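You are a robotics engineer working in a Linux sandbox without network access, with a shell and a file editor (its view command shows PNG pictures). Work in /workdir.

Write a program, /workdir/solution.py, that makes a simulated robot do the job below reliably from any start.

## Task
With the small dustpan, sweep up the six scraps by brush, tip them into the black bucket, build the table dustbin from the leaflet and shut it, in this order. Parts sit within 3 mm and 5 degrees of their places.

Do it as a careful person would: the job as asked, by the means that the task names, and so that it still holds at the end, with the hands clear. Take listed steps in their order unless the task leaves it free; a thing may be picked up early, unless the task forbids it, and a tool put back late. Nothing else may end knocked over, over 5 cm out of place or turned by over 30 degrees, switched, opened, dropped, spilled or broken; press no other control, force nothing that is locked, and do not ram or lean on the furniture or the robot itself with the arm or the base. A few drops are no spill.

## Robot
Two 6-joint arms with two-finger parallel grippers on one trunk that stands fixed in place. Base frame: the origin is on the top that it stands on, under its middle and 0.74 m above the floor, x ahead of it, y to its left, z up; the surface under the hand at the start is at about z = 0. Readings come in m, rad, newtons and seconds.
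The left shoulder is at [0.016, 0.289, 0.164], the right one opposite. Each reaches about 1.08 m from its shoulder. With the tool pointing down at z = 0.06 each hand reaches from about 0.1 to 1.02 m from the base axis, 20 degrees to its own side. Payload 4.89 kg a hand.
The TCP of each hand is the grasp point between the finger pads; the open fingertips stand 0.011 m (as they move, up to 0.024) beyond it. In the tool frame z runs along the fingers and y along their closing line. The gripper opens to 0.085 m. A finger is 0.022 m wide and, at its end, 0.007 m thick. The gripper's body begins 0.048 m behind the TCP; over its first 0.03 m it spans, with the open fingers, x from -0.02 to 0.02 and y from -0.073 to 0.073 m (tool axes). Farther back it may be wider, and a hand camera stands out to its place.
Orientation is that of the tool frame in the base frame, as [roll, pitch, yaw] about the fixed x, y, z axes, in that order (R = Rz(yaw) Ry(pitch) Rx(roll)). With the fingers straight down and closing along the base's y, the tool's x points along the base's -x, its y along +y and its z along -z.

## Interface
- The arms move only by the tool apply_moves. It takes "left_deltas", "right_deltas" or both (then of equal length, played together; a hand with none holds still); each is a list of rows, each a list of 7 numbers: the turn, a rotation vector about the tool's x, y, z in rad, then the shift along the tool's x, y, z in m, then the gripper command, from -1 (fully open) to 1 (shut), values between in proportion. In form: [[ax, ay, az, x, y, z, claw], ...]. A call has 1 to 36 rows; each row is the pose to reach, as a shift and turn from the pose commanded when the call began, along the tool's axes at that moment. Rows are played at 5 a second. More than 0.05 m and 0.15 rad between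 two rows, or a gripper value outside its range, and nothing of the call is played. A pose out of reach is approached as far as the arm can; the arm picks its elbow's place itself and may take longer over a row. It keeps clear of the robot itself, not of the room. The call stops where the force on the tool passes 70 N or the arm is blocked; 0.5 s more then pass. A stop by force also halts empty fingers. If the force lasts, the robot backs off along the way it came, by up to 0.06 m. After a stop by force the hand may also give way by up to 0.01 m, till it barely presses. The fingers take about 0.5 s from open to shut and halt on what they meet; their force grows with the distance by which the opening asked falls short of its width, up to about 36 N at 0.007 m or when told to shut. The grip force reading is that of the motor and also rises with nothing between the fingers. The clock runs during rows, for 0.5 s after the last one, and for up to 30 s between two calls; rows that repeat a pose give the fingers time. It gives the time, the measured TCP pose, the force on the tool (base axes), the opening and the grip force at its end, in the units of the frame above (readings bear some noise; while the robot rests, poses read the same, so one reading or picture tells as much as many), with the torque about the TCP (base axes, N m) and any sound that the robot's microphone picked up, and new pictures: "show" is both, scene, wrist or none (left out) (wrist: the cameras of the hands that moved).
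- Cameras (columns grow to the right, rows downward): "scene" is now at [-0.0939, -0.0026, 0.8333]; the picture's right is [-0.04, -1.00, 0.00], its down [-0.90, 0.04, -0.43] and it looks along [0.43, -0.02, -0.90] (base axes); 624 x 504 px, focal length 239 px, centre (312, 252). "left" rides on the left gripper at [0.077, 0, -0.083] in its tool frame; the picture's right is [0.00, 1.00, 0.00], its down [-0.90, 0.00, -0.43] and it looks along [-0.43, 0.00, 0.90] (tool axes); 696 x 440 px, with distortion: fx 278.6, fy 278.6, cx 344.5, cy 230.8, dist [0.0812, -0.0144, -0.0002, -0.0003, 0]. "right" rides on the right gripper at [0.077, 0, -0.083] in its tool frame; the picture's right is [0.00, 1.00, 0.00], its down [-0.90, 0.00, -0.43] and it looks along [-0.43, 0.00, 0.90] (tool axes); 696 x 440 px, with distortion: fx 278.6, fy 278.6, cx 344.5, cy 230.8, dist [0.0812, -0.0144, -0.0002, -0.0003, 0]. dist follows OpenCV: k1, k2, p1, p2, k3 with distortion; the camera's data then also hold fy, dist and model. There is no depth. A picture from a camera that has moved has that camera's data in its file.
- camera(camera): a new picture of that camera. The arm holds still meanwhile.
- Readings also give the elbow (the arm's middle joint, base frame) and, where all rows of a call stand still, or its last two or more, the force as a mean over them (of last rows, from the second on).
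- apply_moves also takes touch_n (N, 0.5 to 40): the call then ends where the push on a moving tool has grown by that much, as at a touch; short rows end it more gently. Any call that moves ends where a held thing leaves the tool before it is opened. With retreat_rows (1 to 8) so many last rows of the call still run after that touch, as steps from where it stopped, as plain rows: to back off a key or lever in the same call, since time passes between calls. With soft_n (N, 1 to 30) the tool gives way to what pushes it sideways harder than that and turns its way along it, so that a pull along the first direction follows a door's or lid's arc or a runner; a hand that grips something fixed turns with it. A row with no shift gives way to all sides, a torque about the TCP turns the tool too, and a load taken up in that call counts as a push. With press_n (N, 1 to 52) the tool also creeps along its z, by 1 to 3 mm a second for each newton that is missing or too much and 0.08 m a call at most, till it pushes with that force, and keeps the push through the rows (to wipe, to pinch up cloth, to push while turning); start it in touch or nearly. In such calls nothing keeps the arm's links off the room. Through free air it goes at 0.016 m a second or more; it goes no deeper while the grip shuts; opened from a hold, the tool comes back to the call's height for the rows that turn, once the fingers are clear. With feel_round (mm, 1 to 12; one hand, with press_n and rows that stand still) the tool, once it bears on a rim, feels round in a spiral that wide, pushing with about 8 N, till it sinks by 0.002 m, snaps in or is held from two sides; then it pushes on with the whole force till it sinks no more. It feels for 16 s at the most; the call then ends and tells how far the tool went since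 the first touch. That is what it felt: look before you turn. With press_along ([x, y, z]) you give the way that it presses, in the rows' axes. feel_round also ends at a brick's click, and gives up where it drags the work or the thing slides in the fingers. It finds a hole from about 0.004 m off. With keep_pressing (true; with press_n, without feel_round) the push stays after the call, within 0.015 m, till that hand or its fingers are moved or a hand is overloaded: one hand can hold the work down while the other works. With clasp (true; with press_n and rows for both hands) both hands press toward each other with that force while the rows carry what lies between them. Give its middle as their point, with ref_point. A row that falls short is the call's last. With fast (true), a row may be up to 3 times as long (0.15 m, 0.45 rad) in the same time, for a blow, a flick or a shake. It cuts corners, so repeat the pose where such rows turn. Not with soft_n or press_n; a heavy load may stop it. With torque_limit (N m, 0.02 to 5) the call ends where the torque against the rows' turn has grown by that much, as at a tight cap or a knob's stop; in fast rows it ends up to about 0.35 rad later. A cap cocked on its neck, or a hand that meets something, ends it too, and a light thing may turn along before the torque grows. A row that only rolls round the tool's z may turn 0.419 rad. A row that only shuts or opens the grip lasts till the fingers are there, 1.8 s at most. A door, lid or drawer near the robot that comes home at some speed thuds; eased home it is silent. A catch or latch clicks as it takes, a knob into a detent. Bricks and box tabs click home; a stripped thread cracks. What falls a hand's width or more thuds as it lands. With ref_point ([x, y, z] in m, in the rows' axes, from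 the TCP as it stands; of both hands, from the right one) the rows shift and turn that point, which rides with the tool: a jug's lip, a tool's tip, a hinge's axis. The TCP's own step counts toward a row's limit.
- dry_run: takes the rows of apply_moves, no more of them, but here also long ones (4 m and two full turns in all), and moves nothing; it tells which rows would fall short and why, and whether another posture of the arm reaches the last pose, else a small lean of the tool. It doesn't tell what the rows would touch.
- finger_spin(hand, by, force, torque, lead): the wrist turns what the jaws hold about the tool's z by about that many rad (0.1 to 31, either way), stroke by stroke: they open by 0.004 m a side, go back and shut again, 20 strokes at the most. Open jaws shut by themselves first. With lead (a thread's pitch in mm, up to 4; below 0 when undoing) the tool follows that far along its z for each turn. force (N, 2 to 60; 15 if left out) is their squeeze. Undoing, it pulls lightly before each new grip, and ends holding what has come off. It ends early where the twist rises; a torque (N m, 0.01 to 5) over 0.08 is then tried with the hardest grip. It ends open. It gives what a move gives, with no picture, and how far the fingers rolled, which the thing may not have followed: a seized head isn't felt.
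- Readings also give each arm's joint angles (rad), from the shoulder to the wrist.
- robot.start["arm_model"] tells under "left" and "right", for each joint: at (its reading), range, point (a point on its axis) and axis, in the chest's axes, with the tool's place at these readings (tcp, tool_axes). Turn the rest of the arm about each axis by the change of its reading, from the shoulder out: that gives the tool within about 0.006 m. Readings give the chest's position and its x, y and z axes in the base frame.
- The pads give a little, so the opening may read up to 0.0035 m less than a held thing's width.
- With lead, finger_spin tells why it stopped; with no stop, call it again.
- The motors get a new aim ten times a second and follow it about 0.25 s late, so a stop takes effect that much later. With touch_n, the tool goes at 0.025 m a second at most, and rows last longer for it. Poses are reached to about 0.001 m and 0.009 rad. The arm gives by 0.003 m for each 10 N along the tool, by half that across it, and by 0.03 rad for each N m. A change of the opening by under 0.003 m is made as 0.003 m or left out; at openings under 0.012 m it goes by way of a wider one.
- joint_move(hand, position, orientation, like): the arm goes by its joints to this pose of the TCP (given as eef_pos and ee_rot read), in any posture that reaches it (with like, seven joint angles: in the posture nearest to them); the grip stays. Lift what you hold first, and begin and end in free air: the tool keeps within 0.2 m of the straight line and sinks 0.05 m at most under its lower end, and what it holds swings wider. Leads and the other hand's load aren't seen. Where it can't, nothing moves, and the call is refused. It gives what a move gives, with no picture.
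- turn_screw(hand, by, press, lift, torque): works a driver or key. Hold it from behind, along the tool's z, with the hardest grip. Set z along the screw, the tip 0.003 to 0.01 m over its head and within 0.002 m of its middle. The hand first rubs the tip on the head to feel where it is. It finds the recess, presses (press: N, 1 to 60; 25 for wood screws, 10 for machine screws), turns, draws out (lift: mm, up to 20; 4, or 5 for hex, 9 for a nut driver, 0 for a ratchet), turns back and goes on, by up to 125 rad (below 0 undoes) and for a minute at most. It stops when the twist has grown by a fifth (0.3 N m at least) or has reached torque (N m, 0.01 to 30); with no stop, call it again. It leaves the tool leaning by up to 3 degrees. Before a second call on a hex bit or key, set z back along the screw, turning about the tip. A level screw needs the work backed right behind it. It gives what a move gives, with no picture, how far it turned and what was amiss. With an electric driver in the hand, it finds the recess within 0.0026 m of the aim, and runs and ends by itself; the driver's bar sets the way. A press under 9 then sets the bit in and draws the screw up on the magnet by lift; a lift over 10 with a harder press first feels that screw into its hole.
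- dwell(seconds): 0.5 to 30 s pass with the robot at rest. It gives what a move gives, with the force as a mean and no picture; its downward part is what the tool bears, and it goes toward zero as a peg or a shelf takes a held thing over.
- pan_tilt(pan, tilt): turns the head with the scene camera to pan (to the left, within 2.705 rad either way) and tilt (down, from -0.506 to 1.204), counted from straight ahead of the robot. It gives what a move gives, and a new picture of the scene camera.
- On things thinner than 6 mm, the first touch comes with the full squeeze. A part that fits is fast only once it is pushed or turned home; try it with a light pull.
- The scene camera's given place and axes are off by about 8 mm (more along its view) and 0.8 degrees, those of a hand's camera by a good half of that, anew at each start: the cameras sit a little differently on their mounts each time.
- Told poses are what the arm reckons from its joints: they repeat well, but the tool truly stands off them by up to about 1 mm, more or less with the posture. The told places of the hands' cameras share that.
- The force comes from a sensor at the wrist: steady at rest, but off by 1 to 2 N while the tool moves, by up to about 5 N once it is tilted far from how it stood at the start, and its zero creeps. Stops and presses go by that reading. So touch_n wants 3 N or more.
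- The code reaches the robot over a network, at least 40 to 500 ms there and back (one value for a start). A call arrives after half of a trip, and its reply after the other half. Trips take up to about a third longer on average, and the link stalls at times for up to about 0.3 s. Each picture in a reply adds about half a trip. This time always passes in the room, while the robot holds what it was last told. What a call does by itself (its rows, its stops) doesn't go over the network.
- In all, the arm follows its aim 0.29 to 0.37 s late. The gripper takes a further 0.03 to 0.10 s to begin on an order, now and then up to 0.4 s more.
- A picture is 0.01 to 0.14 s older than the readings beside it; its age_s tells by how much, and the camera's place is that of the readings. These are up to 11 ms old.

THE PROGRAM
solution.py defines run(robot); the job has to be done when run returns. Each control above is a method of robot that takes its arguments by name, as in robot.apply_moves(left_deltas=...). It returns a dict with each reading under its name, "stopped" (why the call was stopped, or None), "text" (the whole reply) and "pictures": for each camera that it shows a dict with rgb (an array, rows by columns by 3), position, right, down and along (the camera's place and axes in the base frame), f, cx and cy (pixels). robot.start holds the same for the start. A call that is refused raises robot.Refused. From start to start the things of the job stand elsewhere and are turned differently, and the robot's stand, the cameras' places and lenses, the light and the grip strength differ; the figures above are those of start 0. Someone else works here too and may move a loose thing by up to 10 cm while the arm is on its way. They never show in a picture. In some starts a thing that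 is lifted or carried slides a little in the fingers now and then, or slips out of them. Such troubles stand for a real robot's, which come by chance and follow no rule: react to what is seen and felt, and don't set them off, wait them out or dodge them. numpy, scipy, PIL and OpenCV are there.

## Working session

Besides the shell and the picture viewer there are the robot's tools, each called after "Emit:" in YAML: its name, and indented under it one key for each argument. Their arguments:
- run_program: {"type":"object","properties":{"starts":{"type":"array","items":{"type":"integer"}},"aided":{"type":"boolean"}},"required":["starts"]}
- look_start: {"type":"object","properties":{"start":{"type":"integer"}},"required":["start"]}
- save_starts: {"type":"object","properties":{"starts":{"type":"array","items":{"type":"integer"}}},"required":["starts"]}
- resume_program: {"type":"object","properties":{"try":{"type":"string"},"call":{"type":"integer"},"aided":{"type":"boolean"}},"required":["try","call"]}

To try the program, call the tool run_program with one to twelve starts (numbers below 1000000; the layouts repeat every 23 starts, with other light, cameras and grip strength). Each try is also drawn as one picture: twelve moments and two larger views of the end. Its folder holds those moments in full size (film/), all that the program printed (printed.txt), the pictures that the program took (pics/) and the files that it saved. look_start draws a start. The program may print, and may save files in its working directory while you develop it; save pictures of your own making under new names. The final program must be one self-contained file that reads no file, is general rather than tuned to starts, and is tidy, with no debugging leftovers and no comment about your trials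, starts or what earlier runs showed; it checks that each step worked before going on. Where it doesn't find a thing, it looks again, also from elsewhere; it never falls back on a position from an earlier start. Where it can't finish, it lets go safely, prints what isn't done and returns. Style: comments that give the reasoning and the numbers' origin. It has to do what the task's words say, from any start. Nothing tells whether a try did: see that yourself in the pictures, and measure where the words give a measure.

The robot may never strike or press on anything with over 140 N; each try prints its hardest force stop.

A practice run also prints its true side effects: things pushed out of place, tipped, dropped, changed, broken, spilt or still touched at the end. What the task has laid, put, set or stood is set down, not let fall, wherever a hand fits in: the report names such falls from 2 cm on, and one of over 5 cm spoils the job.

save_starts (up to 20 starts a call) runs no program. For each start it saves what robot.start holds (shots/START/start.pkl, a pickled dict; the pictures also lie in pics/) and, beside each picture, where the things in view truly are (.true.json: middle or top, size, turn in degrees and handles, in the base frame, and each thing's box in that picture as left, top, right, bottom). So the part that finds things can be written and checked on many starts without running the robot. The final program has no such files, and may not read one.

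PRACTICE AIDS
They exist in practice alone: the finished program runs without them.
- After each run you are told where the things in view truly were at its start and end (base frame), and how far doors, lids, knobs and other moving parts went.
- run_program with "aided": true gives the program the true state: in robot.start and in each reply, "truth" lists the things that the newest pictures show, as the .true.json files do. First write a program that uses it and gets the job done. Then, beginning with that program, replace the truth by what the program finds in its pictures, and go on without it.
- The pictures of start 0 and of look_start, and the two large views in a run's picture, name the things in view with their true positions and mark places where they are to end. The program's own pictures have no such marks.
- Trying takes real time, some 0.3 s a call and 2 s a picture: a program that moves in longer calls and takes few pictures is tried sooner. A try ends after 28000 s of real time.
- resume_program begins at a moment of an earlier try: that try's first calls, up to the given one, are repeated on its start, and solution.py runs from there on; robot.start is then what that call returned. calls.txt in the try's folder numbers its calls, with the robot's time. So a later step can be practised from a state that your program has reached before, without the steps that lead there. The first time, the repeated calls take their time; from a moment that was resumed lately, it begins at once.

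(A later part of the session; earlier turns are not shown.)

```bash
cd /workdir; cat src/70_sweep.py; cat src/90_run.py
```

```text
# ---------------------------------------------------------------------------------------
# Sweeping. The pan stands on the table before the scraps. Strokes are given in the pan's
# frame, as rows of x, y and heading of the brush; heading 0 leads straight into the pan.
# ---------------------------------------------------------------------------------------

SCRAPS, SCRAP_RADIUS = 6, 0.009
BRISTLES = np.array([0.0385, 0.014])      # half their width and depth
MOUTH, DEEPEST = -0.045, 0.042            # where the brush runs straight from, and where it stops


def strokes_from(starts, headings):
    """Strokes that curve from these starts to the pan's mouth and then run straight in."""
    mouth, t = np.array([0, MOUTH]), np.linspace(0, 1, 40)[:, None, None]
    starts = np.minimum(starts, (np.inf, MOUTH - 0.015))
    handle = 0.4 * norm(mouth - starts)[:, None]
    second, third = starts + handle * np.column_stack([-np.sin(headings), np.cos(headings)]), mouth - handle * (0, 1)
    curve = (1 - t) ** 3 * starts + 3 * t * (1 - t) ** 2 * second + 3 * t * t * (1 - t) * third + t ** 3 * mouth
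    places = np.concatenate([curve, np.linspace(mouth, (0, DEEPEST), 19)[1:, None] + 0 * starts])
    way = np.gradient(places, axis=0)
    return np.dstack([places, np.arctan2(-way[..., 0], way[..., 1])]).transpose(1, 0, 2)


def bearing_of(scraps):
    """The heading that pushes scraps toward the pan's mouth."""
    return np.arctan2(scraps[:, 0], np.maximum(-scraps[:, 1], 0.02))


def strokes_for(scraps, turned=1.0, back=0.04, aside=0.0):
    """A stroke for each scrap, which begins so far behind it."""
    headings = bearing_of(scraps) * turned
    sine, cosine = np.sin(headings), np.cos(headings)
    return strokes_from(scraps + np.column_stack([back * sine + aside * cosine, aside * sine - back * cosine]), headings)


def brush_poses(pan, stroke):
    """The bristles skim the table, and rise with the 3 mm of the pan's ramp."""
    return np.array([pan @ flat(x, y, heading, np.interp(y, (-0.017, 0.005), (0.0005, 0.004))) for x, y, heading in stroke])


def beside_brush(spots, rows):
    """Where spots (stroke, spot, xy) lie across and along the brush, and those two directions."""
    side = np.column_stack([np.cos(rows[:, 2]), np.sin(rows[:, 2])])[:, None]
    ahead = side[..., ::-1] * (-1, 1)
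    return dot(spots - rows[:, None, :2], side), dot(spots - rows[:, None, :2], ahead), side, ahead


def brushed(spots, strokes):
    """Where scraps (stroke, scrap, xy) end up, if they are discs that the brush and each other push."""
    for rows in strokes.transpose(1, 0, 2):
        across, along, side, ahead = beside_brush(spots, rows)
        forward, sideways = BRISTLES[1] + SCRAP_RADIUS - along, BRISTLES[0] + SCRAP_RADIUS - np.abs(across)
        met = (forward > 0) & (along > -BRISTLES[1]) & (sideways > 0)
        glancing = sideways < 0.8 * SCRAP_RADIUS
        spots = spots + (met * ~glancing * forward)[..., None] * ahead + (met * glancing * sideways * np.sign(across))[..., None] * side
        between = spots[:, :, None] - spots[:, None]
        spots = spots + (between * (np.maximum(2 * SCRAP_RADIUS / (norm(between) + 1e-6) - 1, 0) / 2)[..., None]).sum(2)
    return spots


def work_left(spots):
    """About how many more strokes' worth each scrap is. One that is wider of the middle than
    0.046 m at the lip fouls the pan's wall, and one beside the pan is lost for this round."""
    x, y = np.abs(spots[..., 0]), spots[..., 1]
    wide = np.maximum(x - 0.025 - 0.6 * np.maximum(-0.03 - y, 0), 0)
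    return np.where((y > 0.03) & (x < 0.046), 0, 1 + 30 * np.minimum(wide, 0.05) + 2 * ((y > -0.012) & (x > 0.046)))


class Sweeper(Handler):
    """Sweeps the scraps into the pan and tips them into the bucket."""

    def __init__(self, robot):
        super().__init__(robot)
        self.tips_due = 0      # how often the pan is still to be tipped, unless it is seen to be empty

    def scraps(self):
        return [thing for thing in self.things if thing.name == "scrap"]

    def litter(self, views, middle, size, least):
        return Chart(views, self.table, middle, size, 0.002).litter(self.in_sight(*self.scraps()), least)

    def look_for_scraps(self, spot, count, pan=None):
        """Looks closely at the table round a spot, and notes the scraps that lie there now, and
        where the pan stands, which a stroke may have shoved."""
        views = self.look_at(spot, 0.27, count, (15, 30, 45))
        if not views:
            return
        if pan and not self.follow_up(pan, views, ON_TABLE, least=FOUND):
            self.lose(pan)
        # A thing that has been moved, even by a little, would pass for scraps.
        found = np.reshape(self.litter(views, spot[:2], 0.4, 0.6), (-1, 3))
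        for thing in self.others(pan, *self.scraps(), *self.load.values()):
            if thing.loose and distance_to([thing], found, 0.04).min(initial=1) < 0.025 and not self.follow_up(thing, views, ON_TABLE):
                self.lose(thing)
        self.catch_up()
        found = [place for place in self.litter(views, spot[:2], 0.4, 0.6) if norm(place - spot) < 0.17]
        self.things = self.others(*[scrap for scrap in self.scraps() if norm(scrap.pose[:3, 3] - spot) < 0.17])
        self.things += [Thing("scrap", SCRAP, shift(*place)) for place in found]

    def find_scraps(self, views):
        """Whatever looks like a scrap in pictures of the whole table gets a closer look."""
        self.things = self.others(*self.scraps())
        self.catch_up()
        suspects = np.array(self.litter(views, self.table.pose[:2, 3], (0.78, 1.28), 0.55)).reshape(-1, 3)
        for _ in range(6):
            if len(suspects) and len(self.scraps()) < SCRAPS:
                spot = suspects[norm(suspects - suspects[0]) < 0.14].mean(0)
                self.look_for_scraps(spot, 3)
                suspects = suspects[norm(suspects - spot) > 0.14]

    def pan_places(self, heap):
        """Where the pan could stand for a heap of scraps: a cost, its pose, poses that the brush
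        would pass through and the loose things that are in the way of either."""
        pan, brush = self.named("pan"), self.named("brush")
        things = self.others(pan, brush, *self.scraps())
        for heading, gap, aside in itertools.product(np.arange(0, 360, 15) * DEG, (0.05, 0.07), (0, -0.02, 0.02)):
            spots = apply(turn(z=-heading), heap)
            pose = turn(z=heading) @ shift((spots[:, 0].min() + spots[:, 0].max()) / 2 + aside, spots[:, 1].max() + gap)
            spots, under = apply(inverse(pose), heap)[:, :2], apply(pose, PAN.skin)
            on_table = inland(self.table.pose, under).min() > 0.01
            if not on_table or distance_to([brush] + self.scraps(), under, 0.02).min() < 0.008 or from_feet(under).min() < 0.015:
                continue
            # Beside the robot's feet a scrap has to be taken with the end of the brush.
            keys = []
            for spot in spots:
                options = [brush_poses(pose, strokes_for(spot[None], aside=off)[0, :40:13]) for off in (0, -0.022, 0.022)]
                keys += [poses for poses in options if from_feet(carried(poses, BRUSH.skin[::3])).min() > 0.008][:1]
            if keys:
                cost = 0.5 * work_left(spots).sum() + np.abs(bearing_of(spots)).max() + 3 * (len(spots) - len(keys))
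                # A stroke may shove the pan by 0.07 m, and should not take it toward the robot then.
                cost += 8 * max(0.12 - apply(pose, (0, 0.07, 0))[0], 0)
                cost += 0.5 * (self.tips_due and abs(wrap(heading - yaw_of(pan.pose))) < 0.5)
                keys = np.concatenate(keys + [brush_poses(pose, [(0, DEEPEST, 0)])])
                swept = np.concatenate([under, carried(keys, BRUSH.skin[::3]).reshape(-1, 3)])
                met = [thing for thing in things if distance_to([thing], swept, 0.02).min() < 0.008]
                if all(thing.loose for thing in met):
                    yield cost + sum(0.4 + 8 * thing.shape.radius for thing in met), pose, keys, met

    def plan_sweep(self, heap):
        """The best of the pan's places at which the hands can work: its pose, the brush's tracks
        and the things to be cleared away. None, if there is none."""
        pan, brush = self.named("pan"), self.named("brush")
        least, best = np.inf, None
        for cost, pose, keys, met in sorted(self.pan_places(heap), key=lambda place: place[0]):
            tracks = [Track(np.array([shift(z=0.04) @ keys[0], *keys]) @ turn(z=flip), False, 0) for flip in FLIPS]
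            for thing, use, moved in ((pan, [lowering(pose)], []), (brush, tracks, [(pan, pose)])):
                with self.supposing(moved, met + self.scraps()):
                    cost += self.effort(thing, use) if cost < least else 0
            if cost < least:
                least, best = cost, (pose, tracks, met)
        return best

    def tipping(self, bucket):
        """The tracks that tip the pan over a long wall of a bucket at this pose. The lip, 110 mm
        wide, stays 7 mm over the mouth of 112 by 92 mm, and a little short of its middle."""
        return [Track([bucket @ flat(0, 0, flip, 0.121 + height) @ shift(y=0.01) @ turn(x=angle * DEG) for angle, height in
                       ((-8, 0.035), (0, 0.004), (15, 0), (30, 0), (45, 0), (60, 0), (72, 0))], False, 0) for flip in FLIPS]

    def ready_bucket(self):
        """Moves the bucket if the pan cannot be tipped into it where it stands."""
        pan, bucket = self.named("pan"), self.named("bucket")

        def effort(pose):
            with self.supposing([(bucket, pose)], self.scraps()):
                tracks = [track for track in self.tipping(pose)
                          if distance_to(self.others(pan, bucket), carried(np.array(track.poses), PAN.skin), 0.03).min() > 0.01]
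                return self.effort(pan, tracks) if tracks else np.inf

        if effort(bucket.pose) > DETOUR + 1:
            places = sorted(((effort(pose), pose) for pose in self.free_places(bucket, near=np.array([0.35, 0.1, 0]), count=6)),
                            key=lambda place: place[0])
            if np.isinf(places[0][0]):
                raise NoWay("there is no place for the bucket at which the pan could be tipped")
            self.bring(bucket, [lowering(pose, cost=cost) for cost, pose in places[:8] if np.isfinite(cost)])

    def stroke(self, hand, flip):
        """Makes the stroke that promises to leave the least work. Returns whether there was one."""
        pan, brush = self.named("pan"), self.load[hand]
        spots = apply(inverse(pan.pose), [scrap.pose[:3, 3] for scrap in self.scraps()])[:, :2]
        near = spots[(norm(spots) < 0.3) & (spots[:, 1] < 0.01)]
        if not len(near):
            return False
        count = 500
        strokes = strokes_for(near[RANDOM.integers(len(near), size=count)], *RANDOM.uniform((0, 0.032, -0.028), (1.8, 0.06, 0.028), (count, 3)).T)
        # The brush must come down beside the scraps, for it flicks away one that it lands on.
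        across, along = beside_brush(spots[None], strokes[:, 0])[:2]
        strokes = strokes[outside(np.abs(across) - BRISTLES[0], np.abs(along) - BRISTLES[1]).min(1) > SCRAP_RADIUS + 0.007]
        # The scraps' places are known to some 3 mm, so each stroke is tried on several guesses.
        left = np.mean([work_left(brushed(spots + RANDOM.normal(0, 0.003, spots.shape) + 0 * strokes[:, :1, :2], strokes)).sum(1)
                        for _ in range(4)], 0)
        cost = left + 0.25 * np.abs(np.diff(strokes[..., 2])).sum(1)
        things, load = self.others(brush, *self.scraps()), self.load_points(hand)
        for i in [i for i in np.argsort(cost) if left[i] < work_left(spots).sum() - 0.3][:80]:
            tools = brush_poses(pan.pose, strokes[i]) @ turn(z=flip) @ inverse(self.hold[hand])
            before = np.concatenate([[shift(z=0.035) @ tools[0]], tools[:40:3]])
            if (self.slack(hand, tools[::3], self.gap(hand), things, WORK).min() > 0
                    and distance_to(things, carried(before, load), 0.02).min() > 0.005 and from_feet(carried(before, load)).min() > 0.005):
                try:
                    self.travel(hand, before[0], then=tools[::8])
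                except NoWay:
                    continue
                self.check_load(hand, self.look(hand))
                # The pads take in 20 mm of the block, so a brush that keeps sliding has to be taken anew in time.
                if apart(self.hold[hand], inverse(self.grasp[hand].pose))[0] > 0.007:
                    raise Trouble("the brush has slid down in the fingers")
                tools = brush_poses(pan.pose, strokes[i]) @ turn(z=flip) @ inverse(self.hold[hand])
                # Bristles that are a few mm too high wedge a scrap against the lip, so the table is felt for.
                self.glide(hand, shift(z=0.006) @ tools[0], 0.2)
                if self.feel(hand, shift(z=-0.005) @ tools[0], MM, 3):
                    tools = shift(z=self.pose(hand)[2, 3] + 0.0005 - tools[0][2, 3]) @ tools
                self.glide(hand, tools[0], 0.2)
                self.follow(hand, tools[1:40], 0.2)
                # A slow push jams scraps against the lip; a brisk one, at 30 mm a row, takes them over it.
                self.tips_due = 2
                self.play(hand, [*tools[45::6], tools[-1]])
                # Backing off first frees the bristles, so that they lift no scrap.
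                self.glide(hand, pan.pose @ shift(0, -0.012, 0.002) @ inverse(pan.pose) @ tools[-1], 0.15)
                self.glide(hand, shift(z=0.06) @ self.pose(hand), 0.3)
                return True
        return False

    def brush_in(self, tracks, whim):
        """Strokes and looks in turn, for as long as that gets scraps into the pan."""
        pan, brush = self.named("pan"), self.named("brush")
        way = self.take(brush, tracks, whim)
        flip = math.pi * (way.track is tracks[1])
        for _ in range(10):
            before = pan.pose.copy()
            self.look_for_scraps(apply(pan.pose, (0, -0.08, 0)), 3, pan)
            # A scrap that has jammed against the lip, and shoved the pan, would do so again from the same side.
            if not self.scraps() or apart(before, pan.pose)[0] > 0.025 or not self.stroke(way.hand, flip):
                break
        self.stow(brush)

    def tip(self, whim):
        pan, bucket = self.named("pan"), self.named("bucket")
        self.stand_up(bucket)
        self.ready_bucket()
        way = self.take(pan, self.tipping(bucket.pose), whim)
        hand, poses = way.hand, np.array(way.track.poses)
        self.travel(hand, poses[0] @ inverse(self.hold[hand]), then=poses @ inverse(self.hold[hand]))
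        view, before = self.look(hand), bucket.pose.copy()
        self.check_load(hand, view)
        # Where the pan hides the bucket, the other hand has to look.
        if not (self.follow_up(bucket, [view], ON_TABLE)
                or self.follow_up(bucket, self.look_at(bucket.middle(), 0.3, 2, (50, 65)), ON_TABLE)):
            self.lose(bucket)
            raise Trouble("the bucket is not where it was")
        tools = bucket.pose @ inverse(before) @ poses @ inverse(self.hold[hand])
        self.travel(hand, tools[0], then=tools)
        # A shake along the pan's floor loosens what still clings.
        shake = shift(*0.008 * poses[-1][:3, 1]) @ tools[-1]
        self.follow(hand, lines(tools), 0.35)
        self.play(hand, [shake, tools[-1]] * 3 + [tools[-1]] * 2)
        self.follow(hand, lines(tools[::-1]), 0.7)
        self.tips_due -= 1
        self.stow(pan)
        if self.pan_is_empty():
            self.tips_due = 0
        else:
            print("Something seems to have stayed in the pan.")

    def pan_is_empty(self):
        """Scraps show as fine detail on the pan's floor, where glare and shade are smooth: 0.05 to 0.1
        in every picture, against 0.03 at most. The print on the floor is left out."""
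        self.catch_up()
        pan, (x, y), details = self.named("pan"), np.mgrid[-46:47, 25:94], []
        views = self.look_at(apply(pan.pose, (0, 0.06, 0)), 0.24, 3, (10, 25))
        self.follow_up(pan, views, ON_TABLE)
        floor = apply(pan.pose, np.dstack([x, y, np.full_like(x, 4)]) * MM)
        for view in views:
            shown = ~hidden(floor.reshape(-1, 3), view.camera[:3, 3], [pan] + view.fingers).reshape(x.shape)
            shown = ndimage.binary_erosion(shown, iterations=3, border_value=1) & ((np.abs(x) > 25) | (np.abs(y - 72) > 9))
            brightness = sample(view.tones, view.pixels(floor))[..., 0]
            details.append(ndimage.gaussian_filter(np.abs(brightness - ndimage.gaussian_filter(brightness, 1.5)) * shown, 4).max())
        return min(details, default=0) < 0.04

    def set_up(self, _):
        """Clears the way to a heap of scraps and sets the pan before it. Returns the brush's tracks."""
        pan, brush = self.named("pan"), self.named("brush")
        self.catch_up()
        spots = np.array([scrap.pose[:3, 3] for scrap in self.scraps()])
        together = norm(spots[:, None] - spots) < 0.16
        plan = next(filter(None, map(self.plan_sweep, [spots[together[together.sum(1).argmax()]], *spots[:, None]])), None)
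        if not plan:
            raise NoWay("there is no place from which to sweep the scraps up")
        pose, tracks, blockers = plan
        self.reserved["sweeping"] = [pan.twin(pose)] + [brush.twin(key) for key in tracks[0].poses]
        for thing in blockers:
            self.put_aside(thing)
        self.bring(pan, [lowering(pose)])
        return tracks

    def survey(self):
        self.find_scraps(super().survey())

    def sweep(self):
        """The pan goes from heap to heap, and is tipped only when the whole table is seen to be clean."""
        if not self.scraps():
            self.find_scraps(self.scan())
        if not self.scraps() and not self.homes:
            raise Stuck("no scraps are to be seen")
        for _ in range(10):
            if self.scraps():
                self.persist(functools.partial(self.brush_in, self.persist(self.set_up)))
                del self.reserved["sweeping"]
            elif self.tips_due:
                self.persist(self.tip)
            else:
                return self.toppled.clear()
            if not self.scraps():
                self.find_scraps(self.scan())
        raise Stuck(f"{len(self.scraps())} scraps are still on the table")


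def steps_of(job):
    return {"find the things": job.survey,
            "sweep the scraps into the bucket": job.sweep,
            "lay the plinth": lambda: job.persist(lambda _: job.lay_plinth()),
            "lay the rolls in": job.lay_rolls,
            "lay the pod in": job.lay_pod,
            "click the shell on": job.fit_shell,
            "hang the bucket in": job.hang_bucket,
            "lay the hoop on": job.lay_hoop,
            "click the collar on": job.fit_collar,
            **{f"click the {name} on": functools.partial(job.fit_clip, name) for name in TENONS},
            "shut the lid": lambda: job.persist(job.shut_lid, 3),
            "put the tools back": job.tidy_up}


def run(robot):
    job = Builder(robot)
    steps = steps_of(job)
    try:
        for what, step in list(steps.items()):
            job.persist(lambda _: step(), 2)
            del steps[what]
    except Exception as trouble:      # whatever it was, the hands have to let go safely
        print(f"Stopped: {trouble}. Not done: {'; '.join(steps)}.")
    job.stand_clear()
```

```bash
cd /workdir; cat src/64_handler.py
```

```text
# ---------------------------------------------------------------------------------------
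# Taking things up and putting them down.
# ---------------------------------------------------------------------------------------

# The poses that a thing is to go through, whether it is let go at the last one, and a cost.
Track = collections.namedtuple("Track", "poses lets_go cost")
Way = collections.namedtuple("Way", "cost hand grasp track")
BACK = 0.07          # from how far a hand comes along its fingers, and looks first
LETTING_GO = 0.007   # by how much the fingers open to let go
HOVER = 0.025        # how far over its seat's rim a thing waits while the hand looks
DETOUR = 2.0         # the cost of setting a thing down on the way, to take it anew
# A held thing as it was last made sure of: its pose in the tool frame, its traced edges, and which way was down.
Seen = collections.namedtuple("Seen", "hold trace down")
# Doubts about a held thing, with y along the closing line and z pointing down: as it is gripped
# and still stands, and while it stays so in the fingers.
GRIPPED, STILL = (0.001, 0.0005, 0.0002, 0.003, 0.003, 0.015), (0.0003, 0.0005, 0.0003, 0.02, 0.02, 0.005)
# A thing that slides goes some 4 mm downward; a large one droops as well. With z pointing down:
# how far to suppose it gone, and the doubt about that.
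SLID, DROOPED = (0.003, (0.0005, 0.0005, 0.002, 0.04, 0.03, 0.02)), (0.0015, (0.001, 0.0007, 0.003, 0.05, 0.06, 0.02))
# After a miss a thing is tried a little aside and turned: first along the tool's x, where a picture errs most.
ASIDE = np.array([(0, 0, 0), (1, 0, 0), (-1, 0, 0), (0, 1, 0), (0, -1, 0),
                  (1, 1, 1), (-1, -1, -1), (1, -1, -1), (-1, 1, 1)]) * (1.3 * MM, 1.3 * MM, 0.7 * DEG)


def lowering(goal, entry=0.0, cost=0.0):
    """The track straight down to a goal, for a thing that meets its seat this far above it."""
    return Track([shift(z=height) @ goal for height in (entry + HOVER, entry / 2 + 0.008, 0)], True, cost)


class Handler(Watcher):
    """Chooses hand and grasp for each purpose. Where none will do, it first clears away what
    is in the way, or sets the thing down elsewhere to take it anew."""

    def __init__(self, robot):
        super().__init__(robot)
        self.reserved = {}      # places that must stay free, as lists of twins of things
        self.grasp = {hand: None for hand in HANDS}
        self.seen = {hand: None for hand in HANDS}
        self.origin = {hand: None for hand in HANDS}      # where a hand's load was taken from
        self.goal = {hand: None for hand in HANDS}        # and where it is to go
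        self.toppled = set()    # things that have been found on their sides
        self.homes = {}         # where the tools stood before the robot took them

    def costs(self, thing, hand, grasps, track, coming=False):
        """What it costs to hold a thing by each of these grasps along a track; infinite where
        the robot has no room. A hand that is coming is opened wider than one that lets go."""
        if not grasps:
            return np.zeros(0)
        poses, widths, openings = (np.array(column) for column in list(zip(*grasps))[:3])
        trials = [(pose, 0, widths) for pose in track.poses]
        if track.lets_go:
            trials = [(track.poses[-1], back, openings if coming else widths + LETTING_GO)
                      for back in (0, 0.012, 0.035, BACK)] + trials
        least, alive, things = np.full(len(grasps), 0.005), np.arange(len(grasps)), self.others(thing)
        angles, reserves = zip(*(joints(hand, pose @ poses @ shift(z=-back)) for pose, back, _ in trials))
        # The last joint must not have to go round the other way between two poses.
        alive = alive[(np.min(reserves, 0) > 0) & (np.abs(np.diff(angles, axis=0)).max((0, 2), initial=0) < 4)]
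        for pose, back, gaps in trials:
            if len(alive):
                tools = pose @ poses[alive] @ shift(z=-back)
                # The low shoulder must also keep off the thing itself.
                centres, radii = arm_balls(hand, tools, joints(hand, tools)[0])
                own = distance_to([thing.twin(pose)], centres[:, LOWER_ARM], 0.09) - radii[LOWER_ARM] - 0.015
                slack = np.minimum(self.slack(hand, tools, gaps[alive], things, WORK).min(1), own.min(1))
                least[alive] = np.minimum(least[alive], slack)
                alive = alive[slack > 0]
        tools = track.poses[-1] @ poses[alive]
        costs = np.full(len(grasps), np.inf)
        costs[alive] = (track.cost + 0.8 * lean_of(tools) ** 2 + 80 * (0.005 - least[alive])
                        + norm(tools[:, :3, 3] - SHOULDER * MIRROR[hand]) ** 2)
        return costs

    def holds(self, thing, tracks, coming=False):
        """For each empty hand, the grasps that suit one of the tracks."""
        found = {}
        for hand in HANDS:
            grasps = [] if self.load[hand] else grasps_of(thing.name)
            costs = np.min([self.costs(thing, hand, grasps, track, coming) for track in tracks], 0)
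            found[hand] = [grasps[i] for i in np.flatnonzero(np.isfinite(costs))]
        return found

    def ways(self, thing, tracks, whim=0.0):
        """The ways to take a thing from where it is along one of the tracks, the best first.
        With a whim, chance has a say, so that a way that failed is not tried over and over."""
        ways = []
        for hand, grasps in self.holds(thing, [lowering(thing.pose)], coming=True).items():
            taking = self.costs(thing, hand, grasps, lowering(thing.pose), coming=True) + [grasp.cost for grasp in grasps]
            for track in tracks if grasps else ():
                costs = taking + self.costs(thing, hand, grasps, track) + whim * RANDOM.random(len(grasps))
                ways += [Way(costs[i], hand, grasps[i], track) for i in np.argsort(costs)[:3] if np.isfinite(costs[i])]
        return sorted(ways, key=lambda way: way.cost)

    def has_room(self, thing, hand, grasp, track):
        """Whether the other arm can keep out of the way while a hand takes a thing along a track."""
        load = apply(inverse(thing.pose @ grasp.pose), thing.points())
        busy = thinned(figure(hand, np.array(track.poses) @ grasp.pose, grasp.opening, load))
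        return not self.in_the_way(OTHER[hand], busy) or bool(self.parkings(OTHER[hand], busy))

    def best_way(self, thing, tracks, whim=0.0):
        """The best way for which there is room, and a route from the thing to the track; or None."""
        here, tried = lowering(thing.pose), []
        for way in self.ways(thing, tracks, whim):
            _, hand, grasp, track = way
            tried.append(hand)
            if tried.count(hand) <= 6 and self.has_room(thing, hand, grasp, track) and self.has_room(thing, hand, grasp, here) and self.route(
                    hand, here.poses[0] @ grasp.pose, track.poses[0] @ grasp.pose, grasp.width, self.others(thing),
                    apply(inverse(thing.pose @ grasp.pose), thing.points())):
                return way
        return None

    def effort(self, thing, tracks):
        """The cost of taking a thing along one of the tracks, if need be after a detour."""
        if way := self.best_way(thing, tracks):
            return way.cost
        for hand, track in itertools.product(HANDS, tracks):
            costs = self.costs(thing, hand, grasps_of(thing.name), track)
            if np.isfinite(costs.min()) and self.has_room(thing, hand, grasps_of(thing.name)[costs.argmin()], track):
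                return 1 + DETOUR + costs.min()
        return np.inf

    @contextlib.contextmanager
    def supposing(self, moved=(), gone=()):
        """For planning: some things stand at other poses for the time being, and some are gone."""
        things, poses = self.things, [(thing, thing.pose.copy()) for thing, _ in moved]
        self.things = self.others(*gone)
        try:
            for thing, pose in moved:
                thing.put(pose)
            yield
        finally:
            self.things = things
            for thing, pose in poses:
                thing.put(pose)

    def blockers(self, thing, test):
        """The fewest loose things that have to go for a test to succeed; none, if that would not help."""
        found = sorted((other for other in self.others(thing) if other.loose), key=lambda other: -other.shape.radius)
        for other in [None] + found:
            fewer = [blocker for blocker in found if blocker is not other]
            with self.supposing(gone=fewer):
                if test():
                    found = fewer
                elif other is None:
                    return []
        return found

    def free_places(self, thing, rests=None, near=None, count=8):
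        """Poses, the best first, in which a thing would stand well clear of the others and of the
        places kept free: so many for each of its rests and eight headings."""
        cell, near = 0.01, thing.middle() if near is None else near
        spots = np.moveaxis(np.mgrid[-0.1:0.8:cell, -0.75:0.75:cell, 0:1][..., 0], 0, -1)
        room = np.minimum(inland(self.table.pose, spots) - 0.025, from_feet(spots) - 0.06)
        for other in self.in_sight(thing) + [twin for twins in self.reserved.values() for twin in twins]:
            # A hand needs more room beside a tall thing.
            room = np.minimum(room, other.room(spots) - 0.2 * min(other.shape.high[2], 0.15))
        # Close to an arm's base, only the other arm can reach a thing; a tall one also stops the low shoulder from swinging by.
        remote = norm(spots - near) + 3 * np.maximum(0.2 - from_feet(spots), 0)
        remote += 4 * np.maximum(0.24 - from_feet(spots), 0) * (thing.shape.high[2] > 0.1)
        places, reach = [], math.ceil(thing.shape.radius / cell) + 1
        for rest, eighth in itertools.product(rests or [self.attitude(thing)], range(-3, 5)):
            turned = turn(z=yaw_of(thing.pose @ inverse(rest)) + eighth * math.pi / 4) @ rest
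            outline = np.rint(apply(turned, thing.shape.skin)[:, 1::-1] / cell).astype("i4") + reach
            covered = cv2.fillConvexPoly(np.zeros((2 * reach + 1,) * 2, "u1"), cv2.convexHull(outline), 1)
            spare = ndimage.minimum_filter(room, footprint=covered, mode="constant")
            cost = np.where(spare > 0.008, remote + 8 * np.maximum(0.05 - spare, 0) + 0.01 * abs(eighth), np.inf)
            for _ in range(count):
                best = np.unravel_index(cost.argmin(), cost.shape)
                if np.isfinite(cost[best]):
                    places.append((cost[best], shift(*spots[best]) @ turned))
                    cost[norm(spots - spots[best]) < 0.07] = np.inf
        return [pose for _, pose in sorted(places, key=lambda place: place[0])]

    def attitude(self, thing):
        """The thing's attitude of rest that is nearest to how it lies or hangs."""
        return max(KINDS[thing.name].stands, key=lambda rest: rest[2, :3] @ thing.pose[2, :3])

    def stage(self, thing, tracks, starts, ends, hops=3):
        """Where to set a thing down with one of the first grasps, to take it along the tracks with one
        of the second. Failing that, places from which it can be brought to such a place."""
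        found, onward = [], []
        for pose in self.free_places(thing, KINDS[thing.name].stands, near=np.array([0.33, 0.3 * thing.middle()[1], 0]), count=5):
            track = lowering(pose)
            taking = min(self.costs(thing, hand, ends[hand], track, True).min(initial=np.inf) for hand in HANDS)
            if np.isfinite(taking):
                onward.append(track._replace(cost=taking))
                putting = min(self.costs(thing, hand, starts[hand], track).min(initial=np.inf) for hand in HANDS)
                if np.isfinite(putting):
                    found.append(track._replace(cost=putting + taking + norm(pose[:2, 3] - thing.pose[:2, 3])))
            if len(found) >= 16:
                break

        def leads_on(stage):
            with self.supposing([(thing, stage.poses[-1])]):
                return self.best_way(thing, tracks)

        found.sort(key=lambda stage: stage.cost)
        if stages := list(itertools.islice((stage for stage in found if self.best_way(thing, [stage]) and leads_on(stage)), 4)):
            return stages
        # The three best places in each attitude stand for all of them.
        attitudes = collections.defaultdict(list)
        for stage in sorted(onward, key=lambda stage: stage.cost) if hops > 1 else ():
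            attitudes[tuple(stage.poses[-1][2, :3].round(1))].append(stage)
        onward = [stage for stages in attitudes.values() for stage in itertools.islice(filter(leads_on, stages[:8]), 3)]
        return onward and self.stage(thing, onward, starts, self.holds(thing, onward), hops - 1)

    def take(self, thing, tracks, whim=0.0, depth=0):
        """Picks a thing up in a way that suits one of the tracks, and returns that way."""
        def graspable():
            return any(self.holds(thing, [lowering(thing.pose)], coming=True).values())

        for _ in range(8):
            self.stand_up(thing, depth)
            if thing.name in (*TENONS, "pod") and thing not in self.inspected:
                self.inspect(thing)
            if way := self.best_way(thing, tracks, whim):
                with contextlib.suppress(NoWay):
                    self.pick_up(thing, way)
                    return way
                whim += 0.5
                continue
            if depth > 2:
                break
            here = [lowering(thing.pose)]
            starts, ends = self.holds(thing, here, coming=True), self.holds(thing, tracks)
            if any(starts.values()) and any(ends.values()) and (stages := self.stage(thing, tracks, starts, ends)):
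                self.bring(thing, stages, depth=3)
                continue
            if not self.clear_round(thing, lambda: self.best_way(thing, tracks), tracks[:1], depth):
                if any(starts.values()) and thing not in self.dropped:
                    break
                if any(starts.values()) or not self.clear_round(thing, graspable, [], depth):
                    self.drag(thing, lambda: self.best_way(thing, tracks) or not any(starts.values()) and graspable())
        raise NoWay(f"no hand can take the {thing.name} as it is needed")

    def clear_round(self, thing, test, tracks, depth):
        """Puts aside what has to go for a test to succeed, but not beside the thing or the ends
        of the tracks. Returns whether there was anything."""
        blockers = self.blockers(thing, test)
        self.reserved[thing] = [thing.twin()] + [thing.twin(track.poses[-1]) for track in tracks]
        try:
            for blocker in blockers:
                self.put_aside(blocker, depth + 1)
        finally:
            self.reserved.pop(thing, None)
        return bool(blockers)

    def risings(self, thing, axis):
        """Tracks that tip a thing until this axis points up. Its lower edge skims the table, which
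< truncated lines 249-325 >
...iddle()) @ ahead).min() - 0.016) * ahead) * (1, 1, 0) + 0.002 * UP
            else:
                place = points[np.argmax(points[:, 2] - 0.5 * norm(points[:, :2] - thing.middle()[:2]))]
            tools = shift(*place) @ turn(z=heading) @ attitudes
            for step, back, near in [(steps[0], 0.04, self.things), (steps[0], 0, self.things)] + [(step, 0, things) for step in steps[2::2]]:
                if len(tools):
                    tools = tools[self.slack(hand, shift(z=0.005) @ step @ tools @ shift(z=-back), 0, near, WORK).min(1) > 0]
            for tool in () if self.load[hand] else tools[::1 + len(tools) // 3]:
                with contextlib.suppress(NoWay):
                    self.grip(hand, 0)
                    self.travel(hand, shift(z=0.005) @ tool @ shift(z=-0.04), then=steps @ tool)
                    self.lose(thing)
                    if not small:
                        self.glide(hand, shift(z=0.005) @ tool, 0.2)
                        self.feel(hand, shift(z=-0.008) @ tool, force=3)
                        self.send({hand: inverse(tool) @ steps @ tool}, press_n=4, press_along=(-tool[2, :3]).tolist())
                    elif not self.feel(hand, tool):
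                        self.feel(hand, steps[-1] @ tool, force=6)
                    self.glide(hand, shift(z=0.005) @ self.pose(hand) @ shift(z=-0.04))
                    return thing.move(steps[-1])
        raise NoWay(f"no hand can get at the {thing.name}")

    def close_on(self, thing, way, then=()):
        """Looks at the thing from just before it, and then grips it. The other arm makes way for the poses that come then."""
        hand, grasp = way.hand, way.grasp
        tool = thing.pose @ grasp.pose
        self.travel(hand, tool @ shift(z=-BACK), then=[tool, *then], later=swing(hand, tool, way.track.poses[0] @ grasp.pose))
        self.grip(hand, grasp.opening)
        for _ in range(3):
            before = thing.pose.copy()
            if not self.follow_up(thing, [self.look(hand)], ON_TABLE):
                self.lose(thing)
                raise Trouble(f"the {thing.name} is not where it was")
            tool = thing.pose @ grasp.pose
            if self.slack(hand, line(tool @ shift(z=-BACK), tool, 0.01), grasp.opening, self.others(thing), WORK).min() < -0.003:
                raise Trouble(f"the {thing.name} lies too near another thing for this grasp")
            if apart(before @ grasp.pose, tool)[0] < 0.003 and apart(before, thing.pose)[1] < 0.05:
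                break
            self.glide(hand, tool @ shift(z=-BACK))
        self.glide(hand, tool @ shift(z=-0.04))
        touched = self.feel(hand, tool)
        if touched and apart(self.pose(hand), tool)[0] > 0.002:
            self.give_up_grip(hand, thing, grasp, "the fingers met something on their way to")
        # The pads give, so that the opening reads up to 3.5 mm less than the width.
        if not max(grasp.width - 0.0045, grasp.width / 3) < self.grip(hand, 0) < grasp.width + 0.003:
            self.give_up_grip(hand, thing, grasp, "the fingers did not close as they should on")
        # Closing centres the thing between the pads; across that it stays where it was.
        offset = (inverse(self.pose(hand)) @ tool)[:3, 3] * (1, 0, 1)
        if thing.name in ("pan", "brush") and thing not in self.homes:
            self.homes[thing] = thing.pose.copy()
            self.reserved[thing.name] = [thing.twin()]
        self.load[hand], self.hold[hand] = thing, shift(*offset) @ inverse(grasp.pose)
        self.grasp[hand], self.origin[hand], self.goal[hand] = grasp, thing.pose.copy(), way.track.poses[-1]
        self.dropped.pop(thing, None)
        self.note_load(hand, self.look(hand))

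    def pick_up(self, thing, way):
        self.close_on(thing, way)
        self.glide(way.hand, shift(z=0.025) @ self.pose(way.hand), 0.15)
        self.check_load(way.hand, self.look(way.hand))

    def give_up_grip(self, hand, thing, grasp, reason):
        self.grip(hand, grasp.opening)
        self.glide(hand, self.pose(hand) @ shift(z=-BACK), 0.2)
        self.lose(thing)
        self.dropped[thing] = []      # it may lie quite otherwise than was thought
        raise Trouble(f"{reason} the {thing.name}")

    def gripping(self, hand):
        return self.gap(hand) > max(self.grasp[hand].width - 0.0045, self.grasp[hand].width / 3)

    def pads(self, hand, down):
        """The frame between the pads, about which a held thing turns, with its z toward this direction of the tool frame."""
        return self.pose(hand) @ shift(z=tip_reach(self.gap(hand)) - 0.006) @ turn(y=math.atan2(down[0], down[2]))

    def note_load(self, hand, view):
        """Sees how a thing sits that is gripped but still stands, so that its height is known. One
        picture tells the distance of a small thing only to some 2 mm, but a change much more finely."""
        thing, tool = self.load[hand], self.pose(hand)
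        thing.put(tool @ self.hold[hand])
        if self.follow_up(thing, [view], GRIPPED, self.pads(hand, -tool[2, :3])):
            self.hold[hand] = inverse(tool) @ thing.pose
        self.seen[hand] = Seen(self.hold[hand], traced(thing, view, self.in_sight()), -tool[2, :3])

    def check_load(self, hand, view):
        """Compares a held thing with how it was seen before. That it has slid is believed only
        if that suits the picture clearly better."""
        thing, tool, seen = self.load[hand], self.pose(hand), self.seen[hand]
        if not self.gripping(hand):
            raise Trouble(f"the {thing.name} has slipped out of the fingers")
        if len(seen.trace[0]) < 15:      # too little of it shows
            return
        down = -tool[2, :3]
        frame = self.pads(hand, down + seen.down)
        drop, doubt = DROOPED if thing.shape.radius > 0.05 else SLID
        fits = []
        for drop, doubt in ((0, STILL), (drop, np.add(doubt, (0.0005 * norm(down - seen.down), 0, 0, 0, 0, 0)))):
            thing.put(shift(*drop * frame[:3, 2]) @ tool @ seen.hold)
            fits.append((fit(thing, [view], (), doubt, frame, trace=seen.trace)[0], inverse(tool) @ thing.pose))
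        slid = fits[1][0] > fits[0][0] + 0.13
        share, hold = fits[int(slid)]
        if share >= THERE:
            self.hold[hand] = hold
        thing.put(tool @ self.hold[hand])
        if share < THERE:
            raise Trouble(f"the {thing.name} is not seen in the fingers as it was gripped")
        if slid:
            self.seen[hand] = Seen(hold, seen.trace, down)

    def sight(self, view, base):
        """The pose of the bin as a picture has it. Each fit starts anew from the pose that several
        pictures gave; that the bin has been shoved is believed only if that suits the picture clearly better."""
        fits = []
        for doubt in (ON_BIN, ON_TABLE):
            with self.supposing([(base, base.pose)]):
                fits.append((*fit(base, [view], self.in_sight(), doubt), base.pose.copy()))
        (share, count, pose), (other_share, other_count, shoved) = fits
        if other_share * min(other_count, count) > (share + 0.12) * count:
            share, pose = other_share, shoved
            base.put(shoved)
        if share < 0.75 * THERE:      # from above, many of its edges are black on black
            self.lose(base)
            raise Trouble("the bin is not where it was")
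        return pose

    def aim(self, hand, poses, base):
        """Holds the thing at the first of its poses, which count from the base if there is one, by
        pictures that show both. Returns where those poses lie."""
        thing = self.load[hand]
        for _ in range(3):
            view = self.look(hand)
            self.check_load(hand, view)
            site = self.sight(view, base) if base else np.eye(4)
            distance, angle = apart(thing.pose, site @ poses[0])
            if distance < 0.004 and angle < 0.04:
                break
            self.glide(hand, site @ poses[0] @ inverse(self.hold[hand]))
        return site @ poses

    def put(self, hand, track, base=None, guide=None):
        """Lowers the held thing along a track and lets go once it rests. With a base, the track is
        one on it, and the guide is a loose part of the base over which the thing has to go first."""
        thing, poses = self.load[hand], (inverse(base.pose) if base else np.eye(4)) @ np.array(track.poses)
        self.travel(hand, track.poses[0] @ inverse(self.hold[hand]), then=[track.poses[-1] @ inverse(self.hold[hand])])
        # A roll has its least play along the fingers' closing line, and a clip has twice the play of the others.
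        for x, y, yaw in ASIDE[:, [1, 0, 2]] if thing.name == "roll" else ASIDE * (1.6 if thing.name in TENONS else 1):
            top, *_, goal = self.aim(hand, poses, base)
            rim = shift(z=-HOVER) @ top
            if guide:
                off = inverse(base.pose) @ guide.pose
                over = rim @ inverse(poses[0]) @ flat(*off[:2, 3], wrap(yaw_of(off), math.pi)) @ poses[0]
                way = [shift(z=0.006) @ over, shift(z=-0.004) @ over, shift(z=-0.006) @ rim]
            else:
                way = [shift(z=0.006) @ rim]
            beside = shift(*apply(turn(z=yaw_of(self.pose(hand) @ DOWN)), (x, y, 0))) @ flat(*goal[:2, 3], yaw) @ shift(*-goal[:2, 3])
            tools = beside @ np.array(way + [shift(z=-0.004) @ goal, shift(z=-0.01) @ goal]) @ inverse(self.hold[hand])
            self.glide(hand, tools[0], 0.2)
            if base:      # a second, short move takes out what the first one missed
                self.glide(hand, tools[0], 0.2)
            touched = any(self.feel(hand, tool, 0.002) for tool in tools[1:])
            seated = goal[2, 3] + (min(0.004, (rim - goal)[2, 3] - 0.002) if base else 0.006)
            if seated < thing.pose[2, 3] < rim[2, 3] - 0.002:      # it has glanced off the rim
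                touched = any(self.feel(hand, tool, 0.002) for tool in tools[-2:])
            if touched and thing.pose[2, 3] < seated:
                self.let_go(hand, goal)
                return
            self.glide(hand, shift(z=top[2, 3] - thing.pose[2, 3]) @ self.pose(hand), 0.2)
        raise Trouble(f"the {thing.name} does not go down into its place")

    def let_go(self, hand, goal):
        thing, self.load[hand] = self.load[hand], None
        # Fingers that bear on something would drag it as they open.
        self.play(hand, [shift(z=0.0005) @ self.pose(hand)])
        self.grip(hand, self.grasp[hand].width + LETTING_GO)
        self.follow(hand, np.array([self.pose(hand) @ shift(z=-back) for back in (0.015, BACK)]), 0.25)
        thing.put(goal)

    def bring(self, thing, tracks, depth=0):
        """Takes a thing to a place on the table, and sees that it stands there."""
        def once(whim):
            way = self.take(thing, tracks, whim, depth)
            self.put(way.hand, way.track)
            if not self.follow_up(thing, [self.look(way.hand)], ON_TABLE):
                self.lose(thing)
                raise Trouble(f"the {thing.name} did not stay where it was put")
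        self.persist(once)

    def put_aside(self, thing, depth=0):
        places = [pose for pose in self.free_places(thing, count=6) if apart(pose, thing.pose)[0] > 0.05]
        if not places:
            raise NoWay(f"there is no free place for the {thing.name}")
        self.bring(thing, [lowering(pose, cost=i / 40) for i, pose in enumerate(places[:32])], depth)

    def persist(self, step, tries=5):
        """Repeats a step until it works, emptying the hands in between."""
        dead_ends = 0
        for attempt in range(tries):
            try:
                return step(0.25 * attempt)
            except Trouble as trouble:
                print(f"Trouble: {trouble}.")
                self.empty_hands()
                dead_ends += isinstance(trouble, NoWay)
                if attempt == tries - 1 or dead_ends == 3:
                    raise

    def empty_hands(self):
        """Sets down what the hands hold; what they have lost is to be looked for."""
        for hand in HANDS:
            thing = self.load[hand]
            if thing and self.gripping(hand):
                self.set_down(hand)
            elif thing:
                self.load[hand] = None
                settle(thing, self.in_sight(thing))
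                self.dropped[thing] = [thing.pose.copy(), self.goal[hand]]
            if thing:
                self.lose(thing)

    def set_down(self, hand):
        """Lowers the held thing onto the table, if it can be where it was taken from."""
        thing, grasp = self.load[hand], self.grasp[hand]._replace(pose=inverse(self.hold[hand]))
        origin = self.origin[hand]
        on_table = apply(origin, thing.shape.skin)[:, 2].min() < 0.003
        tracks = map(lowering, [origin] * int(on_table) + self.free_places(thing, count=20))
        for (above, _, pose), *_ in itertools.islice(
                (track for track in tracks if np.isfinite(self.costs(thing, hand, [grasp], track)[0])), 12):
            with contextlib.suppress(NoWay):
                self.travel(hand, above @ grasp.pose, then=[pose @ grasp.pose])
                self.feel(hand, shift(z=-0.01) @ pose @ grasp.pose, 0.002)
                return self.let_go(hand, pose)
        raise Stuck(f"there is no place to set the {thing.name} down")

    def put_back(self, tool):
        """Returns a tool to where it stood, if need be by way of another grasp."""
        tracks = [lowering(self.homes[tool] @ turn(z=yaw), cost=abs(yaw)) for yaw in (0, -0.2, 0.2)]
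        for hand in HANDS:
            if self.load[hand] is tool:
                if np.isfinite(self.costs(tool, hand, [self.grasp[hand]], tracks[0])[0]):
                    self.put(hand, tracks[0])
                    if not self.follow_up(tool, [self.look(hand)], ON_TABLE):
                        self.lose(tool)
                self.empty_hands()
        if tool in self.missing or not self.at_home(tool):
            self.bring(tool, tracks)

    def stow(self, tool):
        """A tool that cannot go back to its place just now can still do so at the end."""
        try:
            self.put_back(tool)
        except Trouble as trouble:
            print(f"Trouble: {trouble}.")
            self.empty_hands()

    def at_home(self, tool):
        """The task allows 5 cm and 30 degrees; half of that counts here."""
        return same_place(tool.name, tool.pose, self.homes[tool], 0.025, 15 * DEG)

    def tidy_up(self):
        for tool in self.homes:
            if not self.at_home(tool):
                self.put_back(tool)

    def stand_clear(self):
        """Ends with empty hands, well away from the work."""
        with contextlib.suppress(Trouble, Stuck):
            self.empty_hands()
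        for hand in HANDS:
            with contextlib.suppress(Trouble):
                self.travel(hand, WAITING[hand])
```

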